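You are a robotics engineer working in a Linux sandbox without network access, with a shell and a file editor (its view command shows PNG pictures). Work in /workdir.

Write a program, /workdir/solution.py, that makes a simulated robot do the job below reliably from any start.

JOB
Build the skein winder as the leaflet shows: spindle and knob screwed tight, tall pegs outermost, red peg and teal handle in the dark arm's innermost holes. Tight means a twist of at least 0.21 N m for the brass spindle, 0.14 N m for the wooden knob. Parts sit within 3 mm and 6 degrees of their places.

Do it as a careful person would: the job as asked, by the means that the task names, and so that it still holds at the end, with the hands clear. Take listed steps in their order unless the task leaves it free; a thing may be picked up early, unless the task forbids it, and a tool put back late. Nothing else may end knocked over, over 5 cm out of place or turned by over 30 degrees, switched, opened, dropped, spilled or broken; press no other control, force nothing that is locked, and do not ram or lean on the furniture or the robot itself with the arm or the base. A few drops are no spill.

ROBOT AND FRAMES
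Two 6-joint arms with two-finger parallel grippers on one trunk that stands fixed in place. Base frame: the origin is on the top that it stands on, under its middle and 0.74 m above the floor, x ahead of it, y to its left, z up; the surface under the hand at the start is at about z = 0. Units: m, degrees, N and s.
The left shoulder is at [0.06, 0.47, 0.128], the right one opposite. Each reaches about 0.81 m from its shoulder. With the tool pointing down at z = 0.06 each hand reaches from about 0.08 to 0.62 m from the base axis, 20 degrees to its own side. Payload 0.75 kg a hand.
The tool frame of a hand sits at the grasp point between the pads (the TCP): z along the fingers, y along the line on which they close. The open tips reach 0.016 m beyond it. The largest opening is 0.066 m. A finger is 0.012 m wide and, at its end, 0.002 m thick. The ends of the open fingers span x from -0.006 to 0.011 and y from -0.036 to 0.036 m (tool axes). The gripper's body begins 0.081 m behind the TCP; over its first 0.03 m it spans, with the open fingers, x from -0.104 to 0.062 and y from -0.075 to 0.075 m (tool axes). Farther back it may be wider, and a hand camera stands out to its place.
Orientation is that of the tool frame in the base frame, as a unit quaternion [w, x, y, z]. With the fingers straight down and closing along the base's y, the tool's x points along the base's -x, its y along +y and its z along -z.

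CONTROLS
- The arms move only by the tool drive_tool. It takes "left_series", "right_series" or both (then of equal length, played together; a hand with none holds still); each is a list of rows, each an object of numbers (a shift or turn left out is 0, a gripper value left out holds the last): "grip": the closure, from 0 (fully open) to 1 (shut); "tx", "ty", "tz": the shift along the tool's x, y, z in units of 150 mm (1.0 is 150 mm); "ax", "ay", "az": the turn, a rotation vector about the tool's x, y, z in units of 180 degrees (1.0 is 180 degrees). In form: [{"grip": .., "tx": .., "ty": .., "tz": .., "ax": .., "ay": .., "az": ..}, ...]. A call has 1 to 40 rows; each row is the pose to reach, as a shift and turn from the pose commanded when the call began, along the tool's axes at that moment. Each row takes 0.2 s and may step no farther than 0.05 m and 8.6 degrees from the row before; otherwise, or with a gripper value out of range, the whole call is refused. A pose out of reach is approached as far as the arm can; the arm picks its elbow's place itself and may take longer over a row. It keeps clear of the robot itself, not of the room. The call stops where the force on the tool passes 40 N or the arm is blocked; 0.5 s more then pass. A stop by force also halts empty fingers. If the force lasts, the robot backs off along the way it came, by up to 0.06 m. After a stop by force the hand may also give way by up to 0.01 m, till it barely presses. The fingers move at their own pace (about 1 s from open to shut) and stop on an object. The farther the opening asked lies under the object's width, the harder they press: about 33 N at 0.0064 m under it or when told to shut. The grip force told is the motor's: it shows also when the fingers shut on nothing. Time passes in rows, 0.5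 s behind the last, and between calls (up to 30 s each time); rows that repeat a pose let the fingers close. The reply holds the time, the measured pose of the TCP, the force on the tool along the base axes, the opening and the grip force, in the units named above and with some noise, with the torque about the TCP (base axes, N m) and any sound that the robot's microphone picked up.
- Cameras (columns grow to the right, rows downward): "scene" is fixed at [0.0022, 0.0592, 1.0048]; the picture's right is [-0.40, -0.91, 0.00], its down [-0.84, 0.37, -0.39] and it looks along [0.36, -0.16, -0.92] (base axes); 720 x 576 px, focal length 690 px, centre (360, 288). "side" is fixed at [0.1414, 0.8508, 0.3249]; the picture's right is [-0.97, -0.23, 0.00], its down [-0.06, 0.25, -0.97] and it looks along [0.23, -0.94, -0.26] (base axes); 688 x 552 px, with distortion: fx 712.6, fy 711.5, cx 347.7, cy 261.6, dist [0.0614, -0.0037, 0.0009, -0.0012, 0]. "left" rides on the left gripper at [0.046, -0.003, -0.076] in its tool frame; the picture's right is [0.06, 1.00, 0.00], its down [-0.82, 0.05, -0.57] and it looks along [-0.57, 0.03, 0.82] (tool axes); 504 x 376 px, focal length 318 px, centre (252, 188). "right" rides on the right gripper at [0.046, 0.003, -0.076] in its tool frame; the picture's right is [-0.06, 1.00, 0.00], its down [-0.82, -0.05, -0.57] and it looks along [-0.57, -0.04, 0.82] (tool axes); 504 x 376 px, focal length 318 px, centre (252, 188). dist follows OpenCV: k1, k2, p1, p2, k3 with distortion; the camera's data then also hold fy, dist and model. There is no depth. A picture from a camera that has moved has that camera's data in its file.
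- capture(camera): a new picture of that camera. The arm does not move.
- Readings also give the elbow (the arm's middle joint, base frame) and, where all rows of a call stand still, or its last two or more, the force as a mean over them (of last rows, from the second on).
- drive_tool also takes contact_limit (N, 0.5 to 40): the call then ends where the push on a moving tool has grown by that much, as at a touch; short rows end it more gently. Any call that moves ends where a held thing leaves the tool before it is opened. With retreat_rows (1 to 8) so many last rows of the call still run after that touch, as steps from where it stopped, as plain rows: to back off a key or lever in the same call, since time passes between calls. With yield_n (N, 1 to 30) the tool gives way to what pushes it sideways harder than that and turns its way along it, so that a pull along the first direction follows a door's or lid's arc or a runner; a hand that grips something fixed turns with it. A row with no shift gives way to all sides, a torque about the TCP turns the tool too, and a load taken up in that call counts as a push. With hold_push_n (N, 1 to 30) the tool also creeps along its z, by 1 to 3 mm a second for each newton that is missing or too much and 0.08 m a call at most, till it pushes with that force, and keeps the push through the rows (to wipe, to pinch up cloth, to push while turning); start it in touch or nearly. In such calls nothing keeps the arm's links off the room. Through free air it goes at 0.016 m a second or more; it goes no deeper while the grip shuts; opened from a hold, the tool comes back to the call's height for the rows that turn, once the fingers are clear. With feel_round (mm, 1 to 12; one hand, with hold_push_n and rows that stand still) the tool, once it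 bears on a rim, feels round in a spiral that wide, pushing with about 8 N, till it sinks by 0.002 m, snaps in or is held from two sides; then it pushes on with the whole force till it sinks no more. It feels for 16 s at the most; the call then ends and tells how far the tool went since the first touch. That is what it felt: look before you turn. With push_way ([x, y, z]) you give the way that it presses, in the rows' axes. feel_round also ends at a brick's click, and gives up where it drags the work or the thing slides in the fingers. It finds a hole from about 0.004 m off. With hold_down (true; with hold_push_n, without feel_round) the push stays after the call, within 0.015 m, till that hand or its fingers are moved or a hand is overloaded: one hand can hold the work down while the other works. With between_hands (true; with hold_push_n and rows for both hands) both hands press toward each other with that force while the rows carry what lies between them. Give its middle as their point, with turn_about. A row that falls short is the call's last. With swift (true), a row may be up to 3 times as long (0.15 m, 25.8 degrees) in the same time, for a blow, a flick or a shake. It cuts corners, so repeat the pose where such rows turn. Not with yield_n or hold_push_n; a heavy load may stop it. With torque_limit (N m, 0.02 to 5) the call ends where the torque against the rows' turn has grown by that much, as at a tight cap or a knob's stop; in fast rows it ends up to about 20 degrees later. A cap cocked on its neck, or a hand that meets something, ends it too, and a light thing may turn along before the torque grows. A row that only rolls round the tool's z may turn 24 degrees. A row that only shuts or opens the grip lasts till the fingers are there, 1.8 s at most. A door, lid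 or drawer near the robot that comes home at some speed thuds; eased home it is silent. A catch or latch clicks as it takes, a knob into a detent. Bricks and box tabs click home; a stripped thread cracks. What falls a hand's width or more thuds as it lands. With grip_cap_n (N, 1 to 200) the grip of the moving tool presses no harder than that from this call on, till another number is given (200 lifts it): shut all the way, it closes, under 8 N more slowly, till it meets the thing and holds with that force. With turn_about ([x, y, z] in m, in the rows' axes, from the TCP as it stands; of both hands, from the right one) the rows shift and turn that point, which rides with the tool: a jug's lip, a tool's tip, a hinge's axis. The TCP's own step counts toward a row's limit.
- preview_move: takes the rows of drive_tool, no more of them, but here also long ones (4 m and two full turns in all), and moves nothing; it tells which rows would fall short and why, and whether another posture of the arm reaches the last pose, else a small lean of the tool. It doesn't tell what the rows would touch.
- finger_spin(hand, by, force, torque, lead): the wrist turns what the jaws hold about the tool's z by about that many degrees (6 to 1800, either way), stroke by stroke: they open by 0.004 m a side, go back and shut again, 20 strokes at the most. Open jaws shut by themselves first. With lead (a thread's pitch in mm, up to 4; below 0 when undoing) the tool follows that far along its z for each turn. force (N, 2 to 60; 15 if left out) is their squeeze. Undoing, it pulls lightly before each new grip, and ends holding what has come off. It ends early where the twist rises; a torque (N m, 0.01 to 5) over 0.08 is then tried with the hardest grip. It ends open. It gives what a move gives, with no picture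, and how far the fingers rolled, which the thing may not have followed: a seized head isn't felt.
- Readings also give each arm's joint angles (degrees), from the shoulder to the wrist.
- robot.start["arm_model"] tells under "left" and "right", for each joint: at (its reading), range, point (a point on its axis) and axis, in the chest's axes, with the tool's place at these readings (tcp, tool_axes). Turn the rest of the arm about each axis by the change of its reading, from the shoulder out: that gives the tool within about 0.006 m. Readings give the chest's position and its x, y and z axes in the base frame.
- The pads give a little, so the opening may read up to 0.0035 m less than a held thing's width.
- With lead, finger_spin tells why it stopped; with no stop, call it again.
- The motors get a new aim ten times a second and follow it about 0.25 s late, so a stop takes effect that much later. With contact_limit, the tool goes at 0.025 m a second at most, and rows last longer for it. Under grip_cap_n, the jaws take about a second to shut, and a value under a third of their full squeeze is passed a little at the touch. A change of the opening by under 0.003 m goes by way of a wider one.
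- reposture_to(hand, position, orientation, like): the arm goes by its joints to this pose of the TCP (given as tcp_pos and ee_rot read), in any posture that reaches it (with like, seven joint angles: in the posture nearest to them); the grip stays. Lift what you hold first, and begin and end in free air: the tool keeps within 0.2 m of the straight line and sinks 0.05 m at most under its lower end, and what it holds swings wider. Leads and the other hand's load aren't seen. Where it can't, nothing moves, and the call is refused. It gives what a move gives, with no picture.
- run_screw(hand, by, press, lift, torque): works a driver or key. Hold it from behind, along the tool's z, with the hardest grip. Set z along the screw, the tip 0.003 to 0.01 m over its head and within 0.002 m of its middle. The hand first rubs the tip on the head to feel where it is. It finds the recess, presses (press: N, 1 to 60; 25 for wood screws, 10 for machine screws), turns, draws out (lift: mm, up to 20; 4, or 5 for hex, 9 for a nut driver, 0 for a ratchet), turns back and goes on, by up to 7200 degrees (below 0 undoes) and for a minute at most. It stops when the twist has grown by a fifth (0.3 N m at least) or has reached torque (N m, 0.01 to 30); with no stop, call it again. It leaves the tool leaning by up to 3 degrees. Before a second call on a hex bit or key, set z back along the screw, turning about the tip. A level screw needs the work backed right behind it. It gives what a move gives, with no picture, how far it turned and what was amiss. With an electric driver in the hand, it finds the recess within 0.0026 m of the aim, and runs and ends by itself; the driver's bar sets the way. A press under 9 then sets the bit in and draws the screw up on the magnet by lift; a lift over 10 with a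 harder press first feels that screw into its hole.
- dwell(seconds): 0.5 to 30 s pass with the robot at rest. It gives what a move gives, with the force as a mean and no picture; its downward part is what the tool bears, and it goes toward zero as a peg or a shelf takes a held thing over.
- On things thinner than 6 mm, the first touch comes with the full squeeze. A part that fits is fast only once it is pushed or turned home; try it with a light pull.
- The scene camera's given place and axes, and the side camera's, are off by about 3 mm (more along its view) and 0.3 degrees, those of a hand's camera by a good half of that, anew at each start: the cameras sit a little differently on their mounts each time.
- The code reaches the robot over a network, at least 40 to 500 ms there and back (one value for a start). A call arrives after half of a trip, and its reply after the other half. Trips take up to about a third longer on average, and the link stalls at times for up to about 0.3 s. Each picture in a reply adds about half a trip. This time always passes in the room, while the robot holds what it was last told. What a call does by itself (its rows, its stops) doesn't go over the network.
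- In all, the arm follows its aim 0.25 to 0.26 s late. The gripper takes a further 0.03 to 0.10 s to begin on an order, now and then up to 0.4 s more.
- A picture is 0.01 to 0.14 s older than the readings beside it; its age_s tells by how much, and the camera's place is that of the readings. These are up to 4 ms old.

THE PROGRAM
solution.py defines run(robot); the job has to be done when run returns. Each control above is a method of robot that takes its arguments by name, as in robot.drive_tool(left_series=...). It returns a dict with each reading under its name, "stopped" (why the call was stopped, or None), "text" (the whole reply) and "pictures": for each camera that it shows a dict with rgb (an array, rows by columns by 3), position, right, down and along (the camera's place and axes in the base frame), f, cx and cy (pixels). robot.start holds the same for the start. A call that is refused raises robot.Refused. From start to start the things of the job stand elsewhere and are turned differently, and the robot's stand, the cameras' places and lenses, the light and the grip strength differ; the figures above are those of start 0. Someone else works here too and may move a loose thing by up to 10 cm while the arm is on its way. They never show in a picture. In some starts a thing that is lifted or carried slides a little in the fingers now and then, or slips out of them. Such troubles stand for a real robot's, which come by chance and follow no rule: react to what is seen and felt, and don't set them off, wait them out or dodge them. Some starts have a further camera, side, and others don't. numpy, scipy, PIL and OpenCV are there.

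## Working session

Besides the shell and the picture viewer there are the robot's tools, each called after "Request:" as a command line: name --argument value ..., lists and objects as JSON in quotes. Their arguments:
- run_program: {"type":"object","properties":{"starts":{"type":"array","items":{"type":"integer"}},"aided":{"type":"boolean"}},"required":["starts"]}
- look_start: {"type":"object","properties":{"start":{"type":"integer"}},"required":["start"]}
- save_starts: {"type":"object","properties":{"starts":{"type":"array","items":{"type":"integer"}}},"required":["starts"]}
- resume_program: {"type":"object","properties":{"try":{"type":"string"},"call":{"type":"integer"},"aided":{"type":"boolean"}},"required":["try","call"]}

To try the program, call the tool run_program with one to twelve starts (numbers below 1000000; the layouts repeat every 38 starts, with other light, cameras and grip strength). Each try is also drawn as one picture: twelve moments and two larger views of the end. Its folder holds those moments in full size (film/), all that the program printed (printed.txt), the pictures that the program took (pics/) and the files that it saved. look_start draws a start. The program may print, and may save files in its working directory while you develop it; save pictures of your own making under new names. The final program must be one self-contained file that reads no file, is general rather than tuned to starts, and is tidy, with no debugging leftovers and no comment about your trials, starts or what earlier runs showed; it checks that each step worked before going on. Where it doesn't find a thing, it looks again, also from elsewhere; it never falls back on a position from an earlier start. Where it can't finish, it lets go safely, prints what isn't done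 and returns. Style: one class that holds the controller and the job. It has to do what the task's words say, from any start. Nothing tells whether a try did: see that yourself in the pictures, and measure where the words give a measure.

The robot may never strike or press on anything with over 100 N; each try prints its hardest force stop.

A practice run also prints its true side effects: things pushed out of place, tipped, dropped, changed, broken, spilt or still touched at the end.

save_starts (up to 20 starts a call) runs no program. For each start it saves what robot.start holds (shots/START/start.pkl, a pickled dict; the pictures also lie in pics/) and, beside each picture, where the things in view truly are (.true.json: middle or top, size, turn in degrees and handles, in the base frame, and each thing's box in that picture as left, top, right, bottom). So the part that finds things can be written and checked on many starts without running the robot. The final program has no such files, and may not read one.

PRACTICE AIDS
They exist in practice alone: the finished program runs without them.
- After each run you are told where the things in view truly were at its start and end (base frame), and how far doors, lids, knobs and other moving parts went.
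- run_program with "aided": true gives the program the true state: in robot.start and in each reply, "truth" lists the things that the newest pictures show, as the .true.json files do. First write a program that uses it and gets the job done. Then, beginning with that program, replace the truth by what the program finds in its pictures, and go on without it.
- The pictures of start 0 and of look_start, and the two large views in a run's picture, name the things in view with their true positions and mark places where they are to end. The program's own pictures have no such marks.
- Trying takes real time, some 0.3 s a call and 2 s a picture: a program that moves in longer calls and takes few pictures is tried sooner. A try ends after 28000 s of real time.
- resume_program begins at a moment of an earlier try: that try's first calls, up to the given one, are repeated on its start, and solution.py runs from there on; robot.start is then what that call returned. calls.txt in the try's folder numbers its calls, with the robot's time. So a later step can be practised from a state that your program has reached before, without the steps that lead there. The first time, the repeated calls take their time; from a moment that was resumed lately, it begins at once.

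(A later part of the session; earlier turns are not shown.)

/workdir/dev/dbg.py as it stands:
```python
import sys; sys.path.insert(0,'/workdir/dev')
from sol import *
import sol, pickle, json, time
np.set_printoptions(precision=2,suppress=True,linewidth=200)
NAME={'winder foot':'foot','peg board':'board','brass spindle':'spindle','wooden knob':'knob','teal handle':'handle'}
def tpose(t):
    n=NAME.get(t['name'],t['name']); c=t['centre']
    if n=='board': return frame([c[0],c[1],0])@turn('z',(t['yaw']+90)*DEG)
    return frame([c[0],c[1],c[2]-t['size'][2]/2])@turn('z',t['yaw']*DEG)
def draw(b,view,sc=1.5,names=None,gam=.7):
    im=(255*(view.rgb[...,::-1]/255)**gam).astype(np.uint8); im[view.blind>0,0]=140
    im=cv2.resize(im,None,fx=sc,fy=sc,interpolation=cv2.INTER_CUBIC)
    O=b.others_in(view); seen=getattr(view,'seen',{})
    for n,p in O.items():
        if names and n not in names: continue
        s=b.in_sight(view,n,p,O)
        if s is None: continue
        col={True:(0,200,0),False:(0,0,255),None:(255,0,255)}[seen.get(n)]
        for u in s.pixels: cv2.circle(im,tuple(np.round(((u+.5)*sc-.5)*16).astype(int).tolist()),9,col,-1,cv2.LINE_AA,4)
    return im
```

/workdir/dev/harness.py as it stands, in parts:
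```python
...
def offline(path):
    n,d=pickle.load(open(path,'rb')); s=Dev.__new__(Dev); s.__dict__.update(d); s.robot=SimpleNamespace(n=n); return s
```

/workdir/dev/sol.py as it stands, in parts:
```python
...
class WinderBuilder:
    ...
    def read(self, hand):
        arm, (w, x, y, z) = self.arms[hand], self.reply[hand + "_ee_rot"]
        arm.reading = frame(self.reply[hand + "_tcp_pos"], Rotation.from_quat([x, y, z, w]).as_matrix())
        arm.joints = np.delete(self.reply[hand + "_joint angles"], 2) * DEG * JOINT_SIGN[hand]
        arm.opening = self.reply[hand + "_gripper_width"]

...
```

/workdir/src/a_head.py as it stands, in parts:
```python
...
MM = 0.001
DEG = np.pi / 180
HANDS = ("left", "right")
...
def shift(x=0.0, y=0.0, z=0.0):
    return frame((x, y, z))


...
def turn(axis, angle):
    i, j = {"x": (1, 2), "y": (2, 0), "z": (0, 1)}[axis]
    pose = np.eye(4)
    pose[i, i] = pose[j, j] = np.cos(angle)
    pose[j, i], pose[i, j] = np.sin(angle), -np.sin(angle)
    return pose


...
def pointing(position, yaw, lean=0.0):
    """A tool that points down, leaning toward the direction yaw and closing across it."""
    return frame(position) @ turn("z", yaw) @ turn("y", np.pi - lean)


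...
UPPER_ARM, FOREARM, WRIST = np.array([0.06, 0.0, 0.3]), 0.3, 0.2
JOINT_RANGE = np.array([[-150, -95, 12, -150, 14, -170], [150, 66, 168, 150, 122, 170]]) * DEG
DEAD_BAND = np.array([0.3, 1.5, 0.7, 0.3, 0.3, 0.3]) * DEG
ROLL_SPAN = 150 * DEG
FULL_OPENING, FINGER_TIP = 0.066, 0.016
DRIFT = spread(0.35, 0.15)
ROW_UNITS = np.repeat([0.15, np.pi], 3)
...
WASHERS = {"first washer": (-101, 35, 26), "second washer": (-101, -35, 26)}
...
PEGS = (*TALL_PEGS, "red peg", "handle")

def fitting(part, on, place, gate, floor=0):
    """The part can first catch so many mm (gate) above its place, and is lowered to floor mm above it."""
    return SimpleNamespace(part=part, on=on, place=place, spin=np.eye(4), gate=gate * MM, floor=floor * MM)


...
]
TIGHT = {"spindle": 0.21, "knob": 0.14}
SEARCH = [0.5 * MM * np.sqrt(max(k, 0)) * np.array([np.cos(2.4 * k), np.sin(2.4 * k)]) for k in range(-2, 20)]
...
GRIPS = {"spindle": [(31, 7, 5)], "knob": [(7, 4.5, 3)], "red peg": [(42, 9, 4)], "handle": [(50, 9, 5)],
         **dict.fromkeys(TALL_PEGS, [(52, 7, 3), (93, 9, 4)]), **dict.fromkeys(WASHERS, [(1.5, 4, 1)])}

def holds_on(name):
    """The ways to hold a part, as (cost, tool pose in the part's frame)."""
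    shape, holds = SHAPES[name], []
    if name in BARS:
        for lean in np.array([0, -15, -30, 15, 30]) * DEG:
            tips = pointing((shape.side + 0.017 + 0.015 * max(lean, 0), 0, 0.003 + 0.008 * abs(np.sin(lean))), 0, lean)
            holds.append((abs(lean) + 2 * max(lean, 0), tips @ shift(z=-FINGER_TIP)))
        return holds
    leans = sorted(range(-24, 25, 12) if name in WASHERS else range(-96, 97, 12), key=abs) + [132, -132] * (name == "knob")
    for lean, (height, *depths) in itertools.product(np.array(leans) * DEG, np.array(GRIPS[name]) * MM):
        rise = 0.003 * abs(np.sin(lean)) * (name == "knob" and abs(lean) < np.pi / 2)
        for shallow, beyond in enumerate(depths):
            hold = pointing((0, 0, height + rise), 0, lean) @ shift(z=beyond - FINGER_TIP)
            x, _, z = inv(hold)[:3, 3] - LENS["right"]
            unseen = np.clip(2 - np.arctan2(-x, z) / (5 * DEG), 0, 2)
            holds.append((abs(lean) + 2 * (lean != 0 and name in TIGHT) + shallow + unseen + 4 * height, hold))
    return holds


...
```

```bash
cd /workdir/src; cat f_job.py; cat c_find.py
```

```text
    # ------------------------------------------------------------ the job

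    def start_job(self):
        self.built, self.clutter = [], np.zeros((0, 3))
        self.fixtures = np.vstack([column(0, 0, 0.025, 0.5), column(0, 0, 0.045, 0.05)]
                                  + [column(*SHOULDER[hand][:2], 0.095, 0.06) for hand in HANDS])

    def survey(self, *needed):
        """Looks over the table; for what the scene camera does not show, the hands' cameras search too."""
        for hand in HANDS:
            self.park(hand)
        view = self.look("scene")
        for name, seen in view.seen.items():
            if seen is False and self.nodes[name].parent is None:
                self.find(view, name)
        self.find_all(view)
        self.map_clutter(view)
        for hand, side in zip(HANDS, (1, -1)):
            for x, y in itertools.product((0.15, 0.33, 0.5), (0.05, 0.3)):
                if not all(map(self.known, needed)):
                    view = self.view_from(hand, np.array([x, side * y, 0]), 0.28)
                    self.find_all(view or self.look("scene"))
            self.park(hand)
        for name in needed:
            if not self.known(name):
                raise Setback(f"the {name} is nowhere to be seen")

    def calibrate(self):
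        """Looks at the parts in several postures, which reveals the errors of the arms and their cameras."""
        for hand, names in (("left", ("pale arm", "cross foot", "foot", "cross foot", "pale arm")),
                            ("right", ("board", "foot", "board", "foot", "board"))):
            views = ((0.3, 0, 10), (0.22, 80, 0), (0.2, 0, 35), (0.2, -80, 15), (0.17, 0, 0))
            for name, (distance, swivel, lean) in zip(names, views):
                self.view_from(hand, self.pose(name)[:3, 3], distance, swivel * DEG, lean * DEG)
            self.park(hand)

    @staticmethod
    def crowding(sites, yaw, boxes, clouds):
        """How much level boxes (half lengths), centred at each of the sites, would crowd the things with these points."""
        total = 0
        for name, cloud in clouds.items():
            cloud = cloud[cloud[:, 2] < 0.16]
            cloud = cloud[np.unique(np.round(cloud[:, :2] / 0.008) @ [1, 1000], return_index=True)[1]]
            local = np.abs((cloud[:, :2] - sites[:, None]) @ turn("z", yaw)[:2, :2])
            room = np.min([np.linalg.norm(np.maximum(local - box, 0), axis=2).min(1) for box in boxes], 0)
            moving = 0.02 if name in (*BARS, "knob") else 0.05 if name in SMALL_PARTS else 0.3
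            total += np.maximum(0.03 - room, 0) ** 2 / 0.03 + moving * (room < 0.006)
        return total

    def clouds(self, names):
        clouds = {name: apply(self.pose(name), SHAPES[name].cloud) for name in names if self.known(name)}
        return {**clouds, "room": np.vstack([self.fixtures, self.clutter])}

    def arm_crowding(self, sites, yaw):
        """How much the winder's arms would crowd what is still about when they go on."""
        return self.crowding(sites, yaw, [(0.16, 0.025), (0.025, 0.16)], self.clouds(("leaflet", "knob", *PEGS)))

    def choose_site(self):
        """Where to build: clear of other things and within easy reach of both arms."""
        sites = grid((0.17, -0.14), (0.42, 0.14), 0.01)
        left, right = (np.linalg.norm(sites - SHOULDER[hand][:2], axis=1) for hand in HANDS)
        strain = 0.05 * np.maximum(right - 0.47, 0) + 0.1 * np.maximum(left - 0.55, 0)
        sites, strain = (values[(right < 0.54) & (left < 0.62)] for values in (sites, strain))
        yaws, feet = np.arange(0, 180, 10) * DEG, [(0.11, 0.018), (0.018, 0.11)]
        strain += np.min([self.arm_crowding(sites, yaw) for yaw in yaws[:9]], 0)
        others = self.clouds(SHAPES.keys() - {"foot", "cross foot"})
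        fingers = corners((-45, -25, 25, 45), (-30, 30), (0,))
        second = {"cross foot": apply(self.pose("cross foot"), np.vstack([SHAPES["cross foot"].cloud, fingers]))}
        costs = np.array([strain + self.crowding(sites, yaw, feet, others) + self.crowding(sites, yaw, feet[:1], second)
                          for yaw in yaws])
        yaw, site = np.unravel_index(costs.argmin(), costs.shape)
        return shift(*sites[site]) @ turn("z", yaws[yaw])

    def choose_heading(self):
        """The pose of the pale arm on the spindle: over the foot, unless another heading leaves more room."""
        foot, spindle = self.pose("foot"), self.pose("spindle")
        yaw = min(np.arange(-90, 90, 10) * DEG, key=lambda yaw: 0.002 * abs(np.sin(2 * yaw)) + 1e-4 * abs(yaw)
                  + self.arm_crowding(foot[None, :2, 3], heading(foot[:3, 0]) + yaw)[0])
        return shift(z=0.041) @ turn("z", heading(foot[:3, 0]) - heading(spindle[:3, 0]) + yaw)

    def examine(self, name):
        """Takes a close look at a small part to tell which way up it rests."""
        if name not in SMALL_PARTS or self.nodes[name].parent:
            return
        point = self.pose(name)[:3, 3]
        hand = min(HANDS, key=lambda side: np.linalg.norm(point - SHOULDER[side]))
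        self.park(HANDS[hand == "left"])
        view = self.view_from(hand, point, 0.16, lean=15 * DEG)
        if view:
            self.find(view, name)

    def resting_step(self, step):
        """A move to a free spot on the table from which the part is easier to put in, or nearer the right way up."""
        name, node = step.part, self.nodes[step.part]
        points, spots = self.obstacles(HANDS[0], [name]), grid((0.14, -0.36), (0.44, 0.36), 0.02)
        if name != "foot":
            site = STEPS[0].place[:2, 3]
            points = np.vstack([points, *(column(*site, radius, 0.01) for radius in (0.03, 0.06, 0.09, 0.12))])
        room = np.array([np.linalg.norm(points[:, :2] - spot, axis=1).min() for spot in spots])
        chosen = []
        for spot in spots[np.argsort(0.15 * np.abs(spots[:, 1]) - room)]:
            if len(chosen) < 5 and all(np.linalg.norm(spot - other) > 0.09 for other in chosen):
                chosen.append(spot)
        steady = name in BARS or name in WASHERS or name == "knob" and self.pose(name)[2, 2] > -0.7
        rest = SHAPES[name].rests[0 if steady else -1]

        def effort(move):
            apart = distance_to(SHAPES[name].box, apply(inv(move.place), points * [1, 1, 0] + [0, 0, 0.01]))
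            cost = self.plan_pick(move).cost + 100 * max(0.03 - apart, 0) if apart > 0.005 else np.inf
            kept = node.parent, node.local
            if np.isfinite(cost):
                node.parent, node.local = None, move.place
                stand_up = fitting(name, None, shift(*move.place[:2, 3]), 0)
                cost += min(self.plan_pick(stand_up if name == "knob" and not steady else step).cost, 30)
                node.parent, node.local = kept
            return cost

        yaws = np.arange(0, 360, 360 if steady and name not in BARS else 45) * DEG
        return min((fitting(name, None, shift(*spot) @ turn("z", yaw) @ rest, 0) for spot in chosen for yaw in yaws),
                   key=effort)

    def take(self, step, plan):
        """Picks the part up as planned, unless it is in the hand already, and puts it where the step has it."""
        if np.isinf(plan.cost):
            raise Setback(f"the {step.part} cannot be picked up")
        self.plan_note(step.part, plan, any(step is s for s in STEPS))
        if plan.grasp is not None:
            self.grip(step.part, plan)
            self.lift(plan.hand, 0.035)
            self.look(plan.hand)
        self.put_in(plan.hand, step)

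    def set_aside(self, step):
        move = self.resting_step(step)
        plan = self.plan_pick(move)
        self.take(move, plan)
        self.release(plan.hand, move)

    def make_room(self, step):
        """Sets aside the loose parts that lie where this part is to go."""
        place = inv(self.pose(step.on) @ step.place)
        for other in STEPS[len(self.built) + 1:]:
            if self.known(other.part) and self.nodes[other.part].parent is None and not self.holder_of(step.part):
                pose = place @ self.pose(other.part)
                hemmed_in = step.part == "foot" and other.part in PEGS and pose[2, 2] < 0.7 and np.hypot(*pose[:2, 3]) < 0.19
                if hemmed_in or distance_to(SHAPES[step.part].box, apply(pose, SHAPES[other.part].cloud)) < 0.004:
                    self.examine(other.part)
                    self.set_aside(other)

    def prepare(self, step):
        """A plan for picking the part up; where there is none, the part is first laid down anew."""
        for _ in range(3):
            self.examine(step.part)
            plan = self.plan_pick(step)
            if np.isfinite(plan.cost):
                return plan
            self.set_aside(step)
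        return self.plan_pick(step)

    def plan_note(self, *a):
        pass

    def install(self, step):
        name = step.part
        if name in ("foot", "pale arm"):
            step.place = self.choose_site() if name == "foot" else self.choose_heading()
        if name in BARS:
            self.make_room(step)
        plan = self.prepare(step)
        self.take(step, plan)
        if name in TIGHT:
            if self.tool(plan.hand)[2, 2] > -0.99:
                self.release(plan.hand, fitting(name, step.on, step.place @ shift(z=self.height_of(step)), 0))
                plan = self.plan_pick(step)
                self.grip(name, plan)
            self.screw_home(plan.hand, step)
        self.release(plan.hand, step)
        if step.on:
            self.add(name, step.on, step.place @ step.spin, spread(0.3, 0.3))
        self.built.append(name)

    def recover(self, step):
        """Gets the hands clear after a setback and looks where things are now."""
        for hand, arm in self.arms.items():
            if not arm.holds and arm.opening < 0.04:
                self.set_fingers(hand, min(arm.opening + 0.02, FULL_OPENING))
            if self.lowest(hand, self.tool(hand)) < 0.12:
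                self.lift(hand, 0.04)
        self.survey(step.part, *self.built[:1])

    def build(self):
        self.survey(*SHAPES.keys() - {"leaflet"})
        self.calibrate()
        for step in STEPS:
            for attempt in range(5):
                try:
                    if attempt:
                        self.recover(step)
                    self.install(step)
                    break
                except Setback as setback:
                    self.step_note(f"SETBACK {setback}", "left", None)
            else:
                raise Setback("gave up")
        for hand in HANDS:
            self.park(hand)


def run(robot):
    WinderBuilder(robot).build()

    # ------------------------------------------------------------ finding things anew

    def covered(self, view, names):
        """The pixels that these parts fill."""
        mask, others = np.zeros(view.blind.shape, np.uint8), self.others_in(view)
        for name in names:
            cloud = SHAPES[name].cloud
            seen = apply(others[name], cloud if SHAPES[name].profile is not None
                         else np.vstack([cloud, cloud * [1, 1, 0]]))
            seen = seen[seen[:, 2] > 0.02]
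            if len(seen):
                cv2.fillConvexPoly(mask, cv2.convexHull(project(view, seen).round().astype(np.int32)), 1)
        return cv2.dilate(mask, np.ones((3, 3)))

    def free_colour(self, view, name):
        """Where the part's colour shows and no other known part accounts for it."""
        known = [other for other in self.parts() if other != name and (other != "board" or name in BARS)]
        return self.colour_map(view, SHAPES[name].colour) * (1 - self.covered(view, known))

    def strange(self, view, name):
        """Where the picture shows neither the table nor another known part."""
        known = [other for other in self.parts() if other != name]
        return (1 - self.colour_map(view, "table")) * (1 - self.covered(view, known))

    def large_guesses(self, view, name):
        """The likeliest poses of a bar, the board or the leaflet, by colour inside and none around."""
        shape, camera, sheet = SHAPES[name], inv(self.pose(view.camera)), name == "leaflet"
        match = cv2.GaussianBlur(self.free_colour(view, name), (0, 0), 3 if sheet else 1)
        places = grid((*TABLE[0], 0), (*TABLE[1], 0), 0.012 if sheet else 0.006)
        if not sheet:
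            middle = project(view, apply(camera, places + [0, 0, shape.top]))
            places = places[sample(cv2.dilate(match, np.ones((5, 5))), np.clip(middle[:, None], -9, 9999))[:, 0] > 0.4]
        core, found = shape.core[::len(shape.core) // 30 + 1], []
        for yaw in np.arange(-9, 10, 3) * DEG if sheet else np.arange(-90, 90, 3) * DEG:
            rest = turn("z", yaw) @ shape.rests[0]
            points = apply(camera, places)[:, None] + apply(rest, np.vstack([core, shape.halo])) @ camera[:3, :3].T
            if len(places):
                values = sample(match, np.clip(project(view, points), -9, 9999), 0.1)
                score = values[:, :len(core)].mean(1) - values[:, len(core):].mean(1)
                found += [(score[k], frame(places[k]) @ rest) for k in np.argsort(-score)[:30]]
        guesses = []
        for score, pose in sorted(found, key=lambda item: -item[0]):
            if score > 0.1 and all(np.linalg.norm((pose - other)[:3, 3]) > 0.025 for other in guesses):
                guesses.append(pose)
        return guesses[:10] * 4 if sheet else guesses[:4] * 2

    def small_guesses(self, view, name):
        """Poses in which a small part might rest, at the likeliest spots of its colour."""
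        shape, camera = SHAPES[name], self.pose(view.camera)
        match, middle = self.free_colour(view, name), shape.core.mean(0)
        size = shape.side * view.focal / camera[2, 3]
        if name == "knob":
            darker = cv2.morphologyEx(view.tone[..., 0], cv2.MORPH_BLACKHAT, np.ones((int(3 * size) | 1,) * 2))
            match = match * np.clip(darker / 0.3, 0, 1)
        around = np.maximum(match, self.strange(view, name))
        spots = cv2.GaussianBlur(match, (0, 0), 0.5 * size) - cv2.GaussianBlur(around, (0, 0), 1.8 * size)
        pixels = peaks(spots, 40, int(3 * size) | 1)
        places = back_project(view, camera, pixels, middle[2])
        inside = ((places[:, :2] > TABLE[0]) & (places[:, :2] < TABLE[1])).all(1)
        guesses = []
        for pixel in pixels[inside][:5 if name == "knob" else 3]:
            for rest in shape.rests:
                for yaw in np.arange(0, 360, 360 if abs(rest[2, 2]) > 0.9 else 30) * DEG:
                    pose = turn("z", yaw) @ rest
                    centre = apply(pose, middle)
                    floor = self.floor_at(back_project(view, camera, pixel[None], centre[2] + 0.018)[0])
                    place = back_project(view, camera, pixel[None], centre[2] + floor)[0]
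                    guesses.append(shift(*(place - centre)[:2], floor) @ pose)
        return guesses

    def floor_at(self, point):
        if "board" not in self.parts():
            return 0.0
        x, y, _ = np.abs(apply(inv(self.pose("board")), point))
        return SHAPES["board"].top if x < SHAPES["board"].end and y < SHAPES["board"].side else 0.0

    def find(self, view, name):
        """Searches a whole picture for a part that rests anywhere, and enters it if it is there."""
        shape = SHAPES[name]
        large = shape.profile is None
        camera, motion = self.locate(view.camera)
        others, best = self.others_in(view), None
        match = self.free_colour(view, name) if large else self.strange(view, name)
        for pose in self.large_guesses(view, name) if large else self.small_guesses(view, name):
            if large and name in self.nodes and self.pose(name)[:3, 0] @ pose[:3, 0] < 0:
                pose = pose @ turn("z", np.pi)
            about = frame(apply(pose, shape.core.mean(0)))
            sigma = spread((6, 6, 0.1), (0.05, 0.05, 2)) if large else spread((3, 3, 0.2), (0.3, 0.3, 12))
            if name == "leaflet":
                sigma = spread((8, 8, 3), (0.5, 2, 2))
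            change, shake = adjoint(inv(pose) @ about) * sigma, adjoint(inv(pose)) @ motion
            fit = self.fit(view, name, inv(camera) @ pose, change @ change.T + shake @ self.covariance @ shake.T,
                           others)
            if fit is None or fit.share < 0.4:
                continue
            hull = cv2.convexHull(project(view, apply(fit.pose, shape.cloud)).round().astype(np.int32))
            inside = cv2.fillConvexPoly(np.zeros(match.shape, np.uint8), hull, 1)
            ring = cv2.dilate(inside, np.ones((11, 11))) > cv2.dilate(inside, np.ones((3, 3)))
            likeness = min(1, 0.3 + fit.colour) * (1 - 0.8 * match[ring].mean())
            fit.merit = fit.edges * (fit.edges ** 3 if name == "leaflet" else likeness)
            self.noted(view, name, fit)
            if best is None or fit.merit > best[0].merit:
                best = fit, pose, about, sigma
        if best is None or best[0].merit < GOOD_FIT - 0.05:
            return False
        fit, pose, about, sigma = best
        self.add(name, None, pose, np.zeros(6))
        self.nodes[name].lost = False
        self.loosen(name, about, sigma * [2, 2, 1, 1, 1, 1])
        self.fuse(view.camera, name, fit)
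        return True

    def stock_board(self, view):
        """Enters the washers and tall pegs, which stand at the board's two ends."""
        white, seen = self.colour_map(view, "white", 1), inv(self.pose(view.camera)) @ self.pose("board")
        washers = np.array(list(WASHERS.values())) * MM
        ends = [sample(white, project(view, apply(seen, washers * [way, 1, 1] + [0, 0.008, 0.003]))).sum()
                for way in (1, -1)]
        if ends[1] > ends[0]:
            self.add("board", None, self.pose("board") @ turn("z", np.pi), spread((4, 4, 0.1), (0.05, 0.05, 1)))
        for name, place in {**WASHERS, **TALL_PEGS}.items():
            self.add(name, "board", frame(np.array(place) * MM), spread(0.5, 0.5))

    def find_all(self, view):
        """Searches a picture for every thing whose place is not known; tells which are still missing."""
        for name in ("leaflet", "board") + BARS[::-1] + tuple(WASHERS) + tuple(TALL_PEGS) + SMALL_PARTS:
            new = name not in self.nodes
            if name not in (*WASHERS, *TALL_PEGS) if new else self.nodes[name].lost:
                if self.find(view, name) and new and name == "board":
                    self.stock_board(view)


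    def map_clutter(self, view):
        """Points on the things that are no part of the job: each as tall as the scene picture allows."""
        grey = cv2.GaussianBlur(view.tone[..., 0], (0, 0), 1.2)
        marked = (cv2.morphologyEx(grey, cv2.MORPH_GRADIENT, np.ones((3, 3))) > 0.09)
        marked = (marked | (self.colour_map(view, "table") < 0.3)).astype(np.uint8)
        pixels = np.argwhere(view.blind)
        robot = pixels[back_project(view, self.pose("scene"), pixels[:, ::-1], 0)[:, 0] < BACK_OF_TABLE]
        explained = self.covered(view, self.parts())
        explained[tuple(robot.T)] = 1
        marked[cv2.dilate(explained, np.ones((13, 13))) > 0] = 0
        for operation, size in ((cv2.MORPH_CLOSE, 21), (cv2.MORPH_OPEN, 13)):
            marked = cv2.morphologyEx(marked, operation, cv2.getStructuringElement(cv2.MORPH_ELLIPSE, (size, size)))
        points = grid((0.1, -0.56, 0), (0.74, 0.56, 0), 0.012)[:, None] + np.outer(np.arange(10) * 0.02, [0, 0, 1])
        pixels = np.clip(project(view, apply(inv(self.pose("scene")), points)), 0, view.size - 1)
        filled = np.logical_and.accumulate(sample(marked, pixels) > 0, 1)
        self.clutter = points[filled & (points[..., 2] < np.where(points[..., 0] > BACK_OF_TABLE, 0.19, 0.07))]
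```

```bash
cd /workdir/dev; cat harness.py; cat mk.py; cat sm; cat lg; cat cl.py; cat t14.py; cat t10.py; ls ..; ls ../runs 2>/dev/null | tail -30
```

```text
from dbg import *
import os, traceback
class Proxy:
    def __init__(s,r,n=0): s._r=r; s.start=r.start; s.Refused=r.Refused; s.n=n; s.truth={}; s.f=open('calls.log','w'); s.last=None
    def __getattr__(s,k):
        def f(**kw):
            s.n+=1; r=getattr(s._r,k)(**kw); s.last=r
            for t in (r.get('truth') or []): s.truth.setdefault(t['name'],[]).append(t)
            a={x:(len(v) if x.endswith('series') else v) for x,v in kw.items()}
            s.f.write(f"{s.n} {k} {a} :: {r.get('text','')[:1500] if k!='capture' else ''}\n"); s.f.flush()
            return r
        return f
class Dev(WinderBuilder):
    def log(s,*a):
        with open('log.txt','a') as f: print(s.robot.n,*a,file=f)
    def noted(s,view,name,fit):
        if not hasattr(view,'fits'): view.fits={}
        if fit is not None and name in s.nodes and not s.nodes[name].lost: fit.sur=s.surprise(view.camera,name,fit)
        view.fits[name]=fit
    def look(s,camera):
        before={n:s.pose(n) for n in s.parts()}; t0=s.pose(camera if camera=='scene' else camera+' tool')
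        v=super().look(camera); d=(s.pose(camera if camera=='scene' else camera+' tool')-t0)[:3,3]/MM
        s.log('LOOK',camera,d.round(1),' '.join(f"{n[:2]+n[-1]}{'' if v.seen.get(n) else '!' if v.seen.get(n) is False else '?'}:{f.score:.2f}/{getattr(f,'sur',0):.0f}" for n,f in getattr(v,'fits',{}).items() if f))
        cv2.imwrite(f'o_{s.robot.n:04d}_{camera}.jpg',draw(s,v,1 if camera=='scene' else 1.5))
        return v
    def settle(s,hand,goal,point=(0,0,0),within=.5*MM,height=1.5*MM,tries=10):
        n=s.robot.n; r=super().settle(hand,goal,point,within,height,tries); t=s.tool(hand)
        if within<2*MM: s.log(' settle',hand[0],s.robot.n-n,r,((apply(t,point)-apply(goal,point))/MM).round(1),(twist_of(inv(goal)@t)[3:]/DEG).round(1))
        return r
    def drive(s,hand,aims,**k):
        r=super().drive(hand,aims,**k)
        if not r: s.log('STOP',s.reply['stopped'])
        return r
    def save(s,tag):
        d={k:v for k,v in s.__dict__.items() if k!='robot'}; d['reply']={k:v for k,v in s.reply.items() if k!='pictures'}
        pickle.dump((s.robot.n,d),open(f'state_{tag}.pkl','wb'))
    @classmethod
    def load(c,robot,f):
        n,d=pickle.load(open(f,'rb')); s=c.__new__(c); s.__dict__.update(d); s.robot=Proxy(robot,n); return s
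    def state(s,hand,tag=''):
        r=s.reply; n=s.arms[hand].holds
        s.log(tag,'F',r[hand+'_ft_force'],'T',r[hand+'_ft_torque'],'w',r[hand+'_gripper_width'],r[hand+'_finger_force'],'lag',((s.arms[hand].aim-s.arms[hand].reading)[:3,3]/MM).round(1),r['stopped'] or '')
    def off(s,name,parent,place,tag=''):
        t=twist_of(s.offset_of(name,parent,place)); s.log(tag,name,'off',(t[:3]/MM).round(1),(t[3:]/DEG).round(1)); return t
    def text(s,tag=''):
        s.log(tag,' | '.join(l for l in s.reply['text'].split('\n') if not l.startswith(('left_','right_','chest','t:'))))
    def call(s,hand,fn,/,**k):
        s.digest(hand,getattr(s.robot,fn)(**k)); s.text(fn); s.state(hand)
    def step_note(s,tag,hand,step):
        r=s.reply; txt=''
        if step is not None:
            t=twist_of(inv(s.pose(step.on)@step.place@step.spin)@s.pose(step.part)); txt='%.1f %.1f z%.1f r%.0f %.0f %.0f'%(*t[:3]/MM,*t[3:]/DEG)
            if tag=='regripped': txt='z%.1f'%(t[2]/MM)
            txt+=' l%.0f/%.0f F%.0f'%(s.lag(hand)/MM,getattr(s.arms[hand],'free_lag',0)/MM,r[hand+'_ft_force'][2])
        s.log('.',tag,txt)
    def plan_note(s,name,p,direct):
        g=p.grasp
        s.log('PART',name,p.hand[0],'held' if g is None else '%.0f z%.0f g%.0f'%(np.arccos(np.clip(-g[2,2],-1,1))/DEG*np.sign(-g[2,0]),g[2,3]/MM,(p.opening-2*SHAPES[name].side)/MM),'c%.1f'%p.cost,'' if direct else 'REST')
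    def truth(s,*names):
        T={}
        for c in ('scene',):
            for i,t in enumerate(s.robot.capture(camera=c)['truth']): T[t['name'],i]=t
        s.log('TRUE',[(k[-5:],t['centre'],t['yaw'],t['tilt']) for (k,i),t in T.items() if NAME.get(k,k) in names])
    def install(s,step):
        super().install(step); s.log('DONE',step.part,'t=%.0f'%s.reply['t']); s.place0=STEPS[0].place; s.save(step.part.replace(' ','_'))
def guarded(body):
    def run(robot):
        b=Dev(Proxy(robot))
        try: body(b)
        except Exception as e:
            b.log('EXC',repr(e),' < '.join(f'{f.name}:{f.lineno}' for f in traceback.extract_tb(e.__traceback__)[::-1][:4])); b.save('exc')
    return run
def offline(path):
    n,d=pickle.load(open(path,'rb')); s=Dev.__new__(Dev); s.__dict__.update(d); s.robot=SimpleNamespace(n=n); return s
import glob
s=''.join(open(f).read() for f in sorted(glob.glob('/workdir/src/*.py')))
open('/workdir/dev/sol.py','w').write(s)
#!/bin/bash
# sm RUNGLOB [from] [to]: log without looks
for d in /workdir/runs/$1*/; do echo "== $d"; grep -v -E ' settle|LOOK' $d/log.txt | awk -v f=${2:-0} -v t=${3:-99999} '$1>=f && $1<=t' | sed -E 's/ +/ /g; s/ \. / /; s/trimmed/T/; s/sunk/S/; s/seen/L/; s/regripped/R/; s/; the commanded.*//; s/stopped in row//' | cut -c1-${W:-150} | awk '/PART|EXC/{printf "\n"} {printf "%s | ", $0} END{print ""}'; done
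#!/bin/bash
# lg RUN [from] : compact log
cd /workdir/runs/$1*/ && grep -v ' settle' log.txt | sed -E 's/(left|right) joints allow a turn about the tool.s z of: \[[^]]*\]( \| )?//; s/ +/ /g' | awk -v f=${2:-0} -v t=${3:-99999} '$1>=f && $1<=t' | cut -c1-${W:-220}
#!/usr/bin/env python3
# cl.py RUN hand from to : calls in short
import re,sys
run,hand,a,b=sys.argv[1],sys.argv[2],int(sys.argv[3]),int(sys.argv[4])
t=open(f'/workdir/runs/{run}/calls.log').read()
for m in re.finditer(r'^(\d+) (\w+) (\{.*?\}) :: (.*?)(?=^\d+ \w+ \{|\Z)',t,re.S|re.M):
    n=int(m[1]); body=m[4]
    extra=[l for l in body.split('\n') if l and not l.startswith(('left_','right_','chest','t:','left joints','right joints'))]
    if m[2]!='capture' and (a<=n<=b or a==0 and b==0 and extra):
        h=hand if hand in('left','right') else ('left' if 'left' in m[3] else 'right')
        g=lambda k:(re.search(h+k+r': (.*)',body) or [0,''])[1].replace(' ','')
        print(n,h[0],re.sub(r"\{'\w+': ",'',m[3])[:-1],g('_tcp_pos'),g('_joint angles'),g('_ft_force'),g('_gripper_width'),' '.join(extra)[:230])
from dbg import *
import re,glob
def calls(run):
    t=open(f'{run}/calls.log').read(); out={}
    for m in re.finditer(r'^(\d+) (\w+) (\{.*?\}) :: (.*?)(?=^\d+ \w+ \{|\Z)',t,re.S|re.M):
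        if m[2]!='drive_tool': continue
        h='left' if 'left' in m[3] else 'right'
        g=lambda k:np.array(eval(re.search(h+k+r': (.*)',m[4])[1]))
        q=np.delete(g('_joint angles'),2)*DEG*JOINT_SIGN[h]; w=arm_frames(q)[4][:3,3]; F=g('_ft_force')
        r=np.hypot(*w[:2]); Fr=F[:2]@w[:2]/r; p=g('_tcp_pos'); rt=np.hypot(*(p-SHOULDER[h])[:2])
        out[int(m[1])]=(h,p[2],(F[2]*r-Fr*w[2])/rt,F[2],q[2]/DEG,rt)
    return out
for run in sorted(glob.glob('/workdir/runs/026_start[02]')+glob.glob('/workdir/runs/026_start30')+glob.glob('/workdir/runs/025_start8')):
    C=calls(run); part=''; first=None
    for l in open(run+'/log.txt'):
        w=l.split()
        if w[1]=='PART': part=w[2][:4]+w[3][:1]; first=True
        if len(w)>2 and w[2]=='trimmed': a=int(w[0])
        if len(w)>2 and w[2]=='sunk' and first:
            first=False; ks=[k for k in range(a-1,int(w[0])+1) if k in C]
            print(run[-2:],part,'e%.0f r%.2f'%C[ks[0]][4:],' '.join('%.0f:%.1f(%.0f)'%((C[k][1]-C[ks[-1]][1])*1000,C[k][2],C[k][3]) for k in ks))
# planner feasibility on all layouts
from dbg import *
from lay2 import truth
from t6 import layout
def setup(st):
    class R: start=pickle.load(open(f'../shots/{st}/start.pkl','rb'))
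    b=WinderBuilder(R); v=b.view_of('scene',R.start['pictures']['scene']); b.find_all(v); b.map_clutter(v)
    P=layout(st); T={NAME.get(t['name'],t['name']):t for t in truth(st)}
    if not b.known('board'):
        b.add('board',None,P['board'],spread(1,1)); b.stock_board(v)
    for n in BARS+SMALL_PARTS:
        if n not in P: continue
        t=T[n]
        if n in BARS or t['tilt']==0: b.add(n,None,shift(z=max(t['foot_top_z'][0],0))@P[n] if n in SMALL_PARTS else P[n],spread(1,1)); b.nodes[n].lost=False
        elif t['tilt']==180: b.add(n,None,P[n]@SHAPES[n].rests[1],spread(1,1))
    b.clutter=b.clutter[(b.clutter[:,0]>.45)|(b.clutter[:,1]>.35)]
    for h in HANDS: b.arms[h].opening=.066
    return b
def lean(g): return int(round(np.arccos(np.clip(-g[2,2],-1,1))/DEG*np.sign(-g[2,0]+1e-9)))
if __name__=='__main__':
  for st in [int(a) for a in sys.argv[1:]] or range(38):
    b=setup(st); out=[]; t0=time.time()
    miss=[n for n in SHAPES if not b.known(n)]
    if set(miss)-{'leaflet'}: print(st,'missing',miss); continue
    STEPS[0].place=b.choose_site()
    D=lambda p: f'{p.hand[0]}{lean(p.grasp)}{"n" if p.opening<2*SHAPES[n].side+.01 else ""}/{p.cost:.1f}' if p.cost<99 else 'NONE'
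    for s in STEPS:
        n=s.part
        if n=='pale arm': s.place=b.choose_heading()
        def aside(o):
            m=b.resting_step(o); p=b.plan_pick(m); out.append(f'{o.part[:2]+o.part[-1]}:rest_{D(p)}')
            if p.cost<99: b.add(o.part,None,m.place,spread(1,1))
            return p.cost<99
        b.set_aside=aside; b.examine=lambda n:None
        if n in BARS: b.make_room(s)
        for k in range(3):
            p=b.plan_pick(s)
            if p.cost<99 or not aside(s): break
        if p.cost>2.3: out.append(f'{n[:2]+n[-1]}:{D(p)}')
        b.add(n,s.on,s.place,spread(.3,.3)); b.built.append(n)
    if out or miss: print(st,miss or '',' '.join(out),'%.0fs'%(time.time()-t0),flush=True)
dev
pics
runs
shots
solution.py
src
start0
015_start4
016_start19
016_start2
016_start3
016_start7
017_start4
018_start4
019_start4
020_start4
021_start4
022_start4
023_start4
024_start4
025_start0
025_start4
025_start5
025_start8
026_start0
026_start19
026_start2
026_start3
026_start30
026_start5
026_start7
027_start19
028_start19
029_start0
029_start19
029_start7
030_start30
```

View /workdir/start0/pics/000_scene.png

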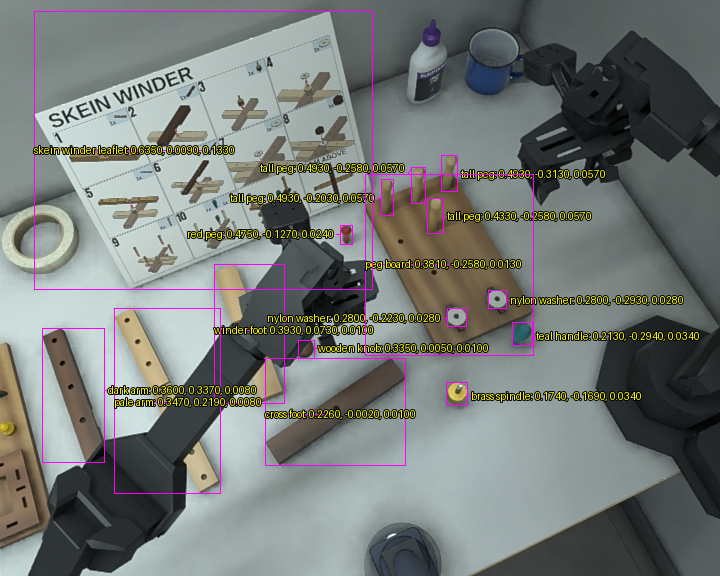

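```bash
cd /workdir/dev; cat dbg.py; ./sm 026_start0 | cut -c1-1500
```

```text
import sys; sys.path.insert(0,'/workdir/dev')
from sol import *
import sol, pickle, json, time
np.set_printoptions(precision=2,suppress=True,linewidth=200)
NAME={'winder foot':'foot','peg board':'board','brass spindle':'spindle','wooden knob':'knob','teal handle':'handle'}
def tpose(t):
    n=NAME.get(t['name'],t['name']); c=t['centre']
    if n=='board': return frame([c[0],c[1],0])@turn('z',(t['yaw']+90)*DEG)
    return frame([c[0],c[1],c[2]-t['size'][2]/2])@turn('z',t['yaw']*DEG)
def draw(b,view,sc=1.5,names=None,gam=.7):
    im=(255*(view.rgb[...,::-1]/255)**gam).astype(np.uint8); im[view.blind>0,0]=140
    im=cv2.resize(im,None,fx=sc,fy=sc,interpolation=cv2.INTER_CUBIC)
    O=b.others_in(view); seen=getattr(view,'seen',{})
    for n,p in O.items():
        if names and n not in names: continue
        s=b.in_sight(view,n,p,O)
        if s is None: continue
        col={True:(0,200,0),False:(0,0,255),None:(255,0,255)}[seen.get(n)]
        for u in s.pixels: cv2.circle(im,tuple(np.round(((u+.5)*sc-.5)*16).astype(int).tolist()),9,col,-1,cv2.LINE_AA,4)
    return im
== /workdir/runs/026_start0/

32 PART foot l 0 z19 g16 c1.7  | 62 T -0.9 -0.4 z5.0 r0 0 0 l3/5 F0 | 66 S -1.2 -0.3 z-0.2 r0 -0 1 l13/5 F12 | 68 L -1.4 -0.4 z-0.2 r0 -0 0 l7/5 F7 | 73 released -0.9 -0.4 z0.0 r0 0 0 l-11/5 F-5 | 73 DONE foot t=174 | 
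73 PART cross foot r 0 z19 g16 c0.9  | 104 T -1.1 -0.8 z26.4 r-0 0 -0 l-1/2 F0 | 111 S 0.2 0.8 z0.7 r1 -1 -0 l9/2 F22 | 113 L -0.0 0.5 z0.0 r1 -0 -0 l5/2 F17 | 118 released 0.8 -0.0 z-2.3 r-0 2 0 l-11/2 F-4 | 118 DONE cross foot t=247 | 
121 PART spindle r 0 z40 g16 c0.5  | 141 T 1.5 -0.6 z24.1 r-0 -0 -0 l-1/0 F0 | 148 S 2.5 -0.9 z5.5 r-0 0 -0 l11/0 F25 | 150 L -0.2 0.5 z5.1 r-0 0 -0 l2/0 F12 | 162 R z4.8 l-1/0 F3 | 176 R z3.7 l-2/0 F1 | 188 R z2.6 l-1/0 F5 | 202 R z1.7 l-12/0 F0 | 219 R z0.5 l-1/0 F4 | 234 R z0.3 l2/0 F5 | 249 tight 0.17/2.5 0.10/2.0 0.14/2.8 0.21/2.7 0.27/3.4 0.26/2.9 0.34/3.6 0.32/3.5 0.25/2.8 0.31/3.3 0.38/3.8 0.44/4.1  | 255 released 0.0 0.1 z0.5 r-0 0 0 l-7/0 F-6 | 255 DONE spindle t=489 | 
255 PART first washer r 0 z14 g16 c1.4  | 279 T 0.6 -0.2 z39.3 r0 0 -0 l2/4 F3 | 288 S 0.9 -0.9 z5.0 r0 1 -0 l15/4 F24 | 290 L 0.6 -0.2 z4.7 r0 1 -0 l7/4 F15 | 295 released -0.3 -0.2 z-0.6 r-0 -0 0 l-8/4 F-4 | 295 DONE first washer t=553 | 
295 PART pale arm l 0 z19 g16 c0.3  | 318 T 1.0 -0.3 z32.6 r0 1 0 l-3/4 F1 | 327 S 1.0 -0.9 z-1.0 r0 0 -0 l16/4 F13 | 329 L 0.1 -0.3 z-0.0 r0 3 -0 l4/4 F9 | 334 released 0.2 -0.3 z0.1 r0 0 0 l7/4 F-4 | 334 DONE pale arm t=619 | 
334 PART dark arm l 0 z19 g16 c1.5  | 352 T 0.3 0.8 z28.7 r0 0 -0 l3/5 F0 | 360 S 0.5 0.6 z-1.4 r-0 0 0 l13/5 F13 | 362 L 0.7 0.2 z-0.7 r0 -0 0 l7/5 F7 | 367 released -0.1 0.1 z0.8 r-0 -1 0 l-10/5 F-4 | 367 DONE dark arm t=673 | 
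367 PART second washer r 0 z14 g16 c1.3  | 391 T 0.6 -0.7 z20.8 r-0 -0 0 l3/3 F1 | 397 S 1.1 -0.6 z2.8 r-0 1 0 l13/3 F19 | 399 L 1.4 0.8 z2.8 r-0 5 0 l5/3 F14 | 404 released -0.2 0.2 z-0.5 r-0 -1 0 l-7/3 F-5 | 404 DONE second washer t=736 | 
409 PART knob l 0 z18 g16 c0.5  | 430 T -0.3 0.6 z18.5 r-0 -0 -0 l4/5 F-1 | 435 S -1.3 0.3 z6.6 r0 1 -0 l15/5 F13 | 437 L 0.1 -0.6 z8.0 r-2 -2 -0 l7/5 F9 | 450 R z6.0 l-8/5 F0 | 466 R z4.8 l-8/5 F-0 | 486 R z3.6 l-8/5 F-1 | 503 R z2.8 l-6/5 F-0 | 519 R z2.3 l-10/5 F0 | 536 R z1.5 l-11/5 F-0 | 551 R z0.3 l-8/5 F0 | 569 R z-0.3 l4/5 F6 | 580 tight 0.22/2.0 0.24/2.0 0.22/1.8 0.28/2.4 0.23/2.3 0.24/2.2 0.19/1.6 0.32/2.7 0.48/3.8  | 586 released 0.1 -0.2 z-0.3 r-0 0 -0 l-6/5 F-4 | 586 DONE knob t=1070 | 
586 PART tall peg 1 r 0 z100 g16 c0.4  | 615 T -0.4 -0.3 z17.7 r-0 0 0 l-1/1 F-0 | 620 S 2.2 0.2 z-5.7 r-1 1 0 l-1/1 F4 | 622 L 0.1 -0.2 z0.2 r-4 -0 -1 l2/1 F6 | 627 released 0.2 0.1 z2.5 r0 -1 0 l-8/1 F-3 | 627 DONE tall peg 1 t=1140 | 
627 PART tall peg 2 r -12 z61 g16 c1.0  | 657 T -0.1 0.8 z16.7 r-0 0 -0 l-0/3 F-0 | 661 S 0.1 -1.2 z-5.7 r-1 -1 -1 l2/3 F3 | 663 L 2.4 -0.3 z-7.4 r-4 -0 -1 l3/3 F-1 | 668 released -0.0 0.0 z-0.4 r-0 1 0 l8/3 F-3 | 668 DONE tall peg 2 t=1206 | 
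668 PART tall peg 3 r 0 z100 g16 c0.5  | 690 T 0.9 1.0 z19.6 r-0 -0 0 l4/6 F2 | 695 S 0.2 0.5 z-5.2 r-2 1 0 l5/6 F4 | 697 L -0.9 -1.0 z0.6 r-6 4 1 l5/6 F5 | 702 released -0.2 0.2 z2.9 r-0 -0 0 l-1/6 F-4 | 702 DONE tall peg 3 t=1266 | 
702 PART tall peg 4 r 0 z61 g16 c0.3  | 720 T 0.8 0.4 z16.0 r-0 -0 0 l-19/0 F3 | 728 S 0.2 1.0 z-10.1 r-0 1 -0 l-7/0 F9 | 730 L 0.3 -0.2 z1.5 r-2 -4 -0 l1/0 F7 | 735 released 0.0 -0.0 z1.1 r-1 -0 -0 l-6/0 F-4 | 735 DONE tall peg 4 t=1322 | 736 STOP None | 736 SETBACK the right arm was stopped on its way: it is out of reach  | 
741 PART red peg r 0 z49 g16 c0.6  | 770 T 0.7 0.6 z21.5 r2 -6 -1 l0/2 F0 | 778 S 1.9 6.1 z-2.2 r2 -6 -1 l12/2 F23 | 780 L 2.3 6.3 z-1.9 r2 -7 -0 l6/2 F17 | 785 SETBACK the red peg is not where it was  | 791 SETBACK the red peg cannot be picked up  | 798 SETBACK the red peg cannot be picked up  | 804 SETBACK the red peg cannot be picked up  | 
804 EXC Setback('gave up') build:1611 < run:5 < run:69 | 
```

```bash
cd /workdir/src; cp -r /workdir/src /workdir/dev/src_bak1; python3 - <<'EOF'
import re
def sub(f,a,b,c=1):
    s=open(f).read(); assert s.count(a)>=1,(f,a); open(f,'w').write(s.replace(a,b) if c==0 else s.replace(a,b,c))
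f='a_head.py'
sub(f,"JOINT_RANGE = np.array([[-150, -95, 12,","JOINT_RANGE = np.array([[-150, -95, 26,")
sub(f,"ROLL_SPAN = 150 * DEG\n","ROLL_SPAN = 150 * DEG\nSHOULDER_FRICTION, STIFFNESS, TOUCH = 1.1, 1300.0, 3.5\n")
s=open(f).read()
a=s.index("def fitting("); b=s.index("TIGHT = {")
s=s[:a]+'''def fitting(part, on, place, gate=0, snug=4, play=4):
    """A step of the job.  Heights above the part's place, in mm: where it can first catch (gate), and how high
    it may be when it has gone in (snug) and when it has been let go (play)."""
    return SimpleNamespace(part=part, on=on, place=place, spin=np.eye(4), gate=gate * MM, snug=snug * MM,
                           play=play * MM)


def leaflet_steps():
    across = turn("z", np.pi / 2)
    holes = [*itertools.product(("pale arm", "dark arm"), (0.135, -0.135)), ("dark arm", 0.055), ("dark arm", -0.055)]
    return [
        fitting("foot", None, None),
        fitting("cross foot", "foot", across, 20, 3, 3.5),
        fitting("spindle", "cross foot", shift(z=0.004), 16, 10, 10),
        fitting("first washer", "spindle", shift(z=0.038), 31, 6, 2.5),
        fitting("pale arm", "spindle", None, 28, 3, 3.5),
        fitting("dark arm", "pale arm", across, 24, 3, 3.5),
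        fitting("second washer", "spindle", shift(z=0.057), 12, 1.5, 1.5),
        fitting("knob", "spindle", shift(z=0.061), 8, 10, 10),
        *(fitting(peg, arm, shift(x, 0, 0.005), 11, 4, 5.5) for peg, (arm, x) in zip(PEGS, holes)),
    ]


'''+s[b:]
open(f,'w').write(s)
sub(f,"dict.fromkeys(WASHERS, [(1.5, 4, 1)])","dict.fromkeys(WASHERS, [(1.5, 2.7, 1)])")
sub(f,'''            holds.append((abs(lean) + 2 * max(lean, 0), tips @ shift(z=-FINGER_TIP)))
        return holds
    leans = sorted(range(-24, 25, 12) if name in WASHERS else range(-96, 97, 12), key=abs) + [132, -132] * (name == "knob")
''','''            holds.append((0.3 + abs(lean) + 2 * max(lean, 0), tips @ shift(z=-FINGER_TIP)))
        return [(-0.7, pointing((0, 0, 0.0022 + FINGER_TIP), 0))] * (shape.colour == "pale") + holds
    leans = sorted(range(-36, 37, 12) if name in WASHERS else range(-96, 97, 12), key=abs)
    leans += [132, -132] * (name == "knob")
''')
EOF
cd /workdir/dev; python3 - <<'EOF'
from harness import *
import glob
for f in glob.glob('/workdir/runs/026_start*/state_cross_foot.pkl')+glob.glob('/workdir/runs/026_start0/state_tall_peg_4.pkl'):
    s=offline(f)
    for h in HANDS:
        n=s.nodes[h+' camera']; C=s.covariance[n.rows,n.rows]; R=n.local[:3,:3]
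        print(f[14:28],h,(np.sqrt(np.diag(R@C[:3,:3]@R.T))/MM).round(2),((n.local-s.arms[h].mount)[:3,3]/MM).round(1))
EOF
```

```text
026_start0/sta left [0.28 0.27 0.9 ] [ 1.8 -0.1  0.3]
026_start0/sta right [0.3  0.25 0.86] [-0.6  1.7  1.3]
026_start19/st left [0.27 0.22 0.91] [ 1.3 -0.1 -2.1]
026_start19/st right [0.6  0.56 1.36] [ 1.8 -0.7  0.5]
026_start2/sta left [0.26 0.25 0.89] [ 0.1  1.5 -2.6]
026_start2/sta right [0.33 0.27 1.05] [-1.4 -1.6  1.5]
026_start30/st left [0.28 0.25 0.88] [ 0.2 -0.9 -0.4]
026_start30/st right [0.38 0.28 1.2 ] [1.9 1.6 1.3]
026_start0/sta left [0.18 0.17 0.73] [ 1.7 -0.1  0.5]
026_start0/sta right [0.16 0.19 0.57] [-0.9  1.8  1.4]
```

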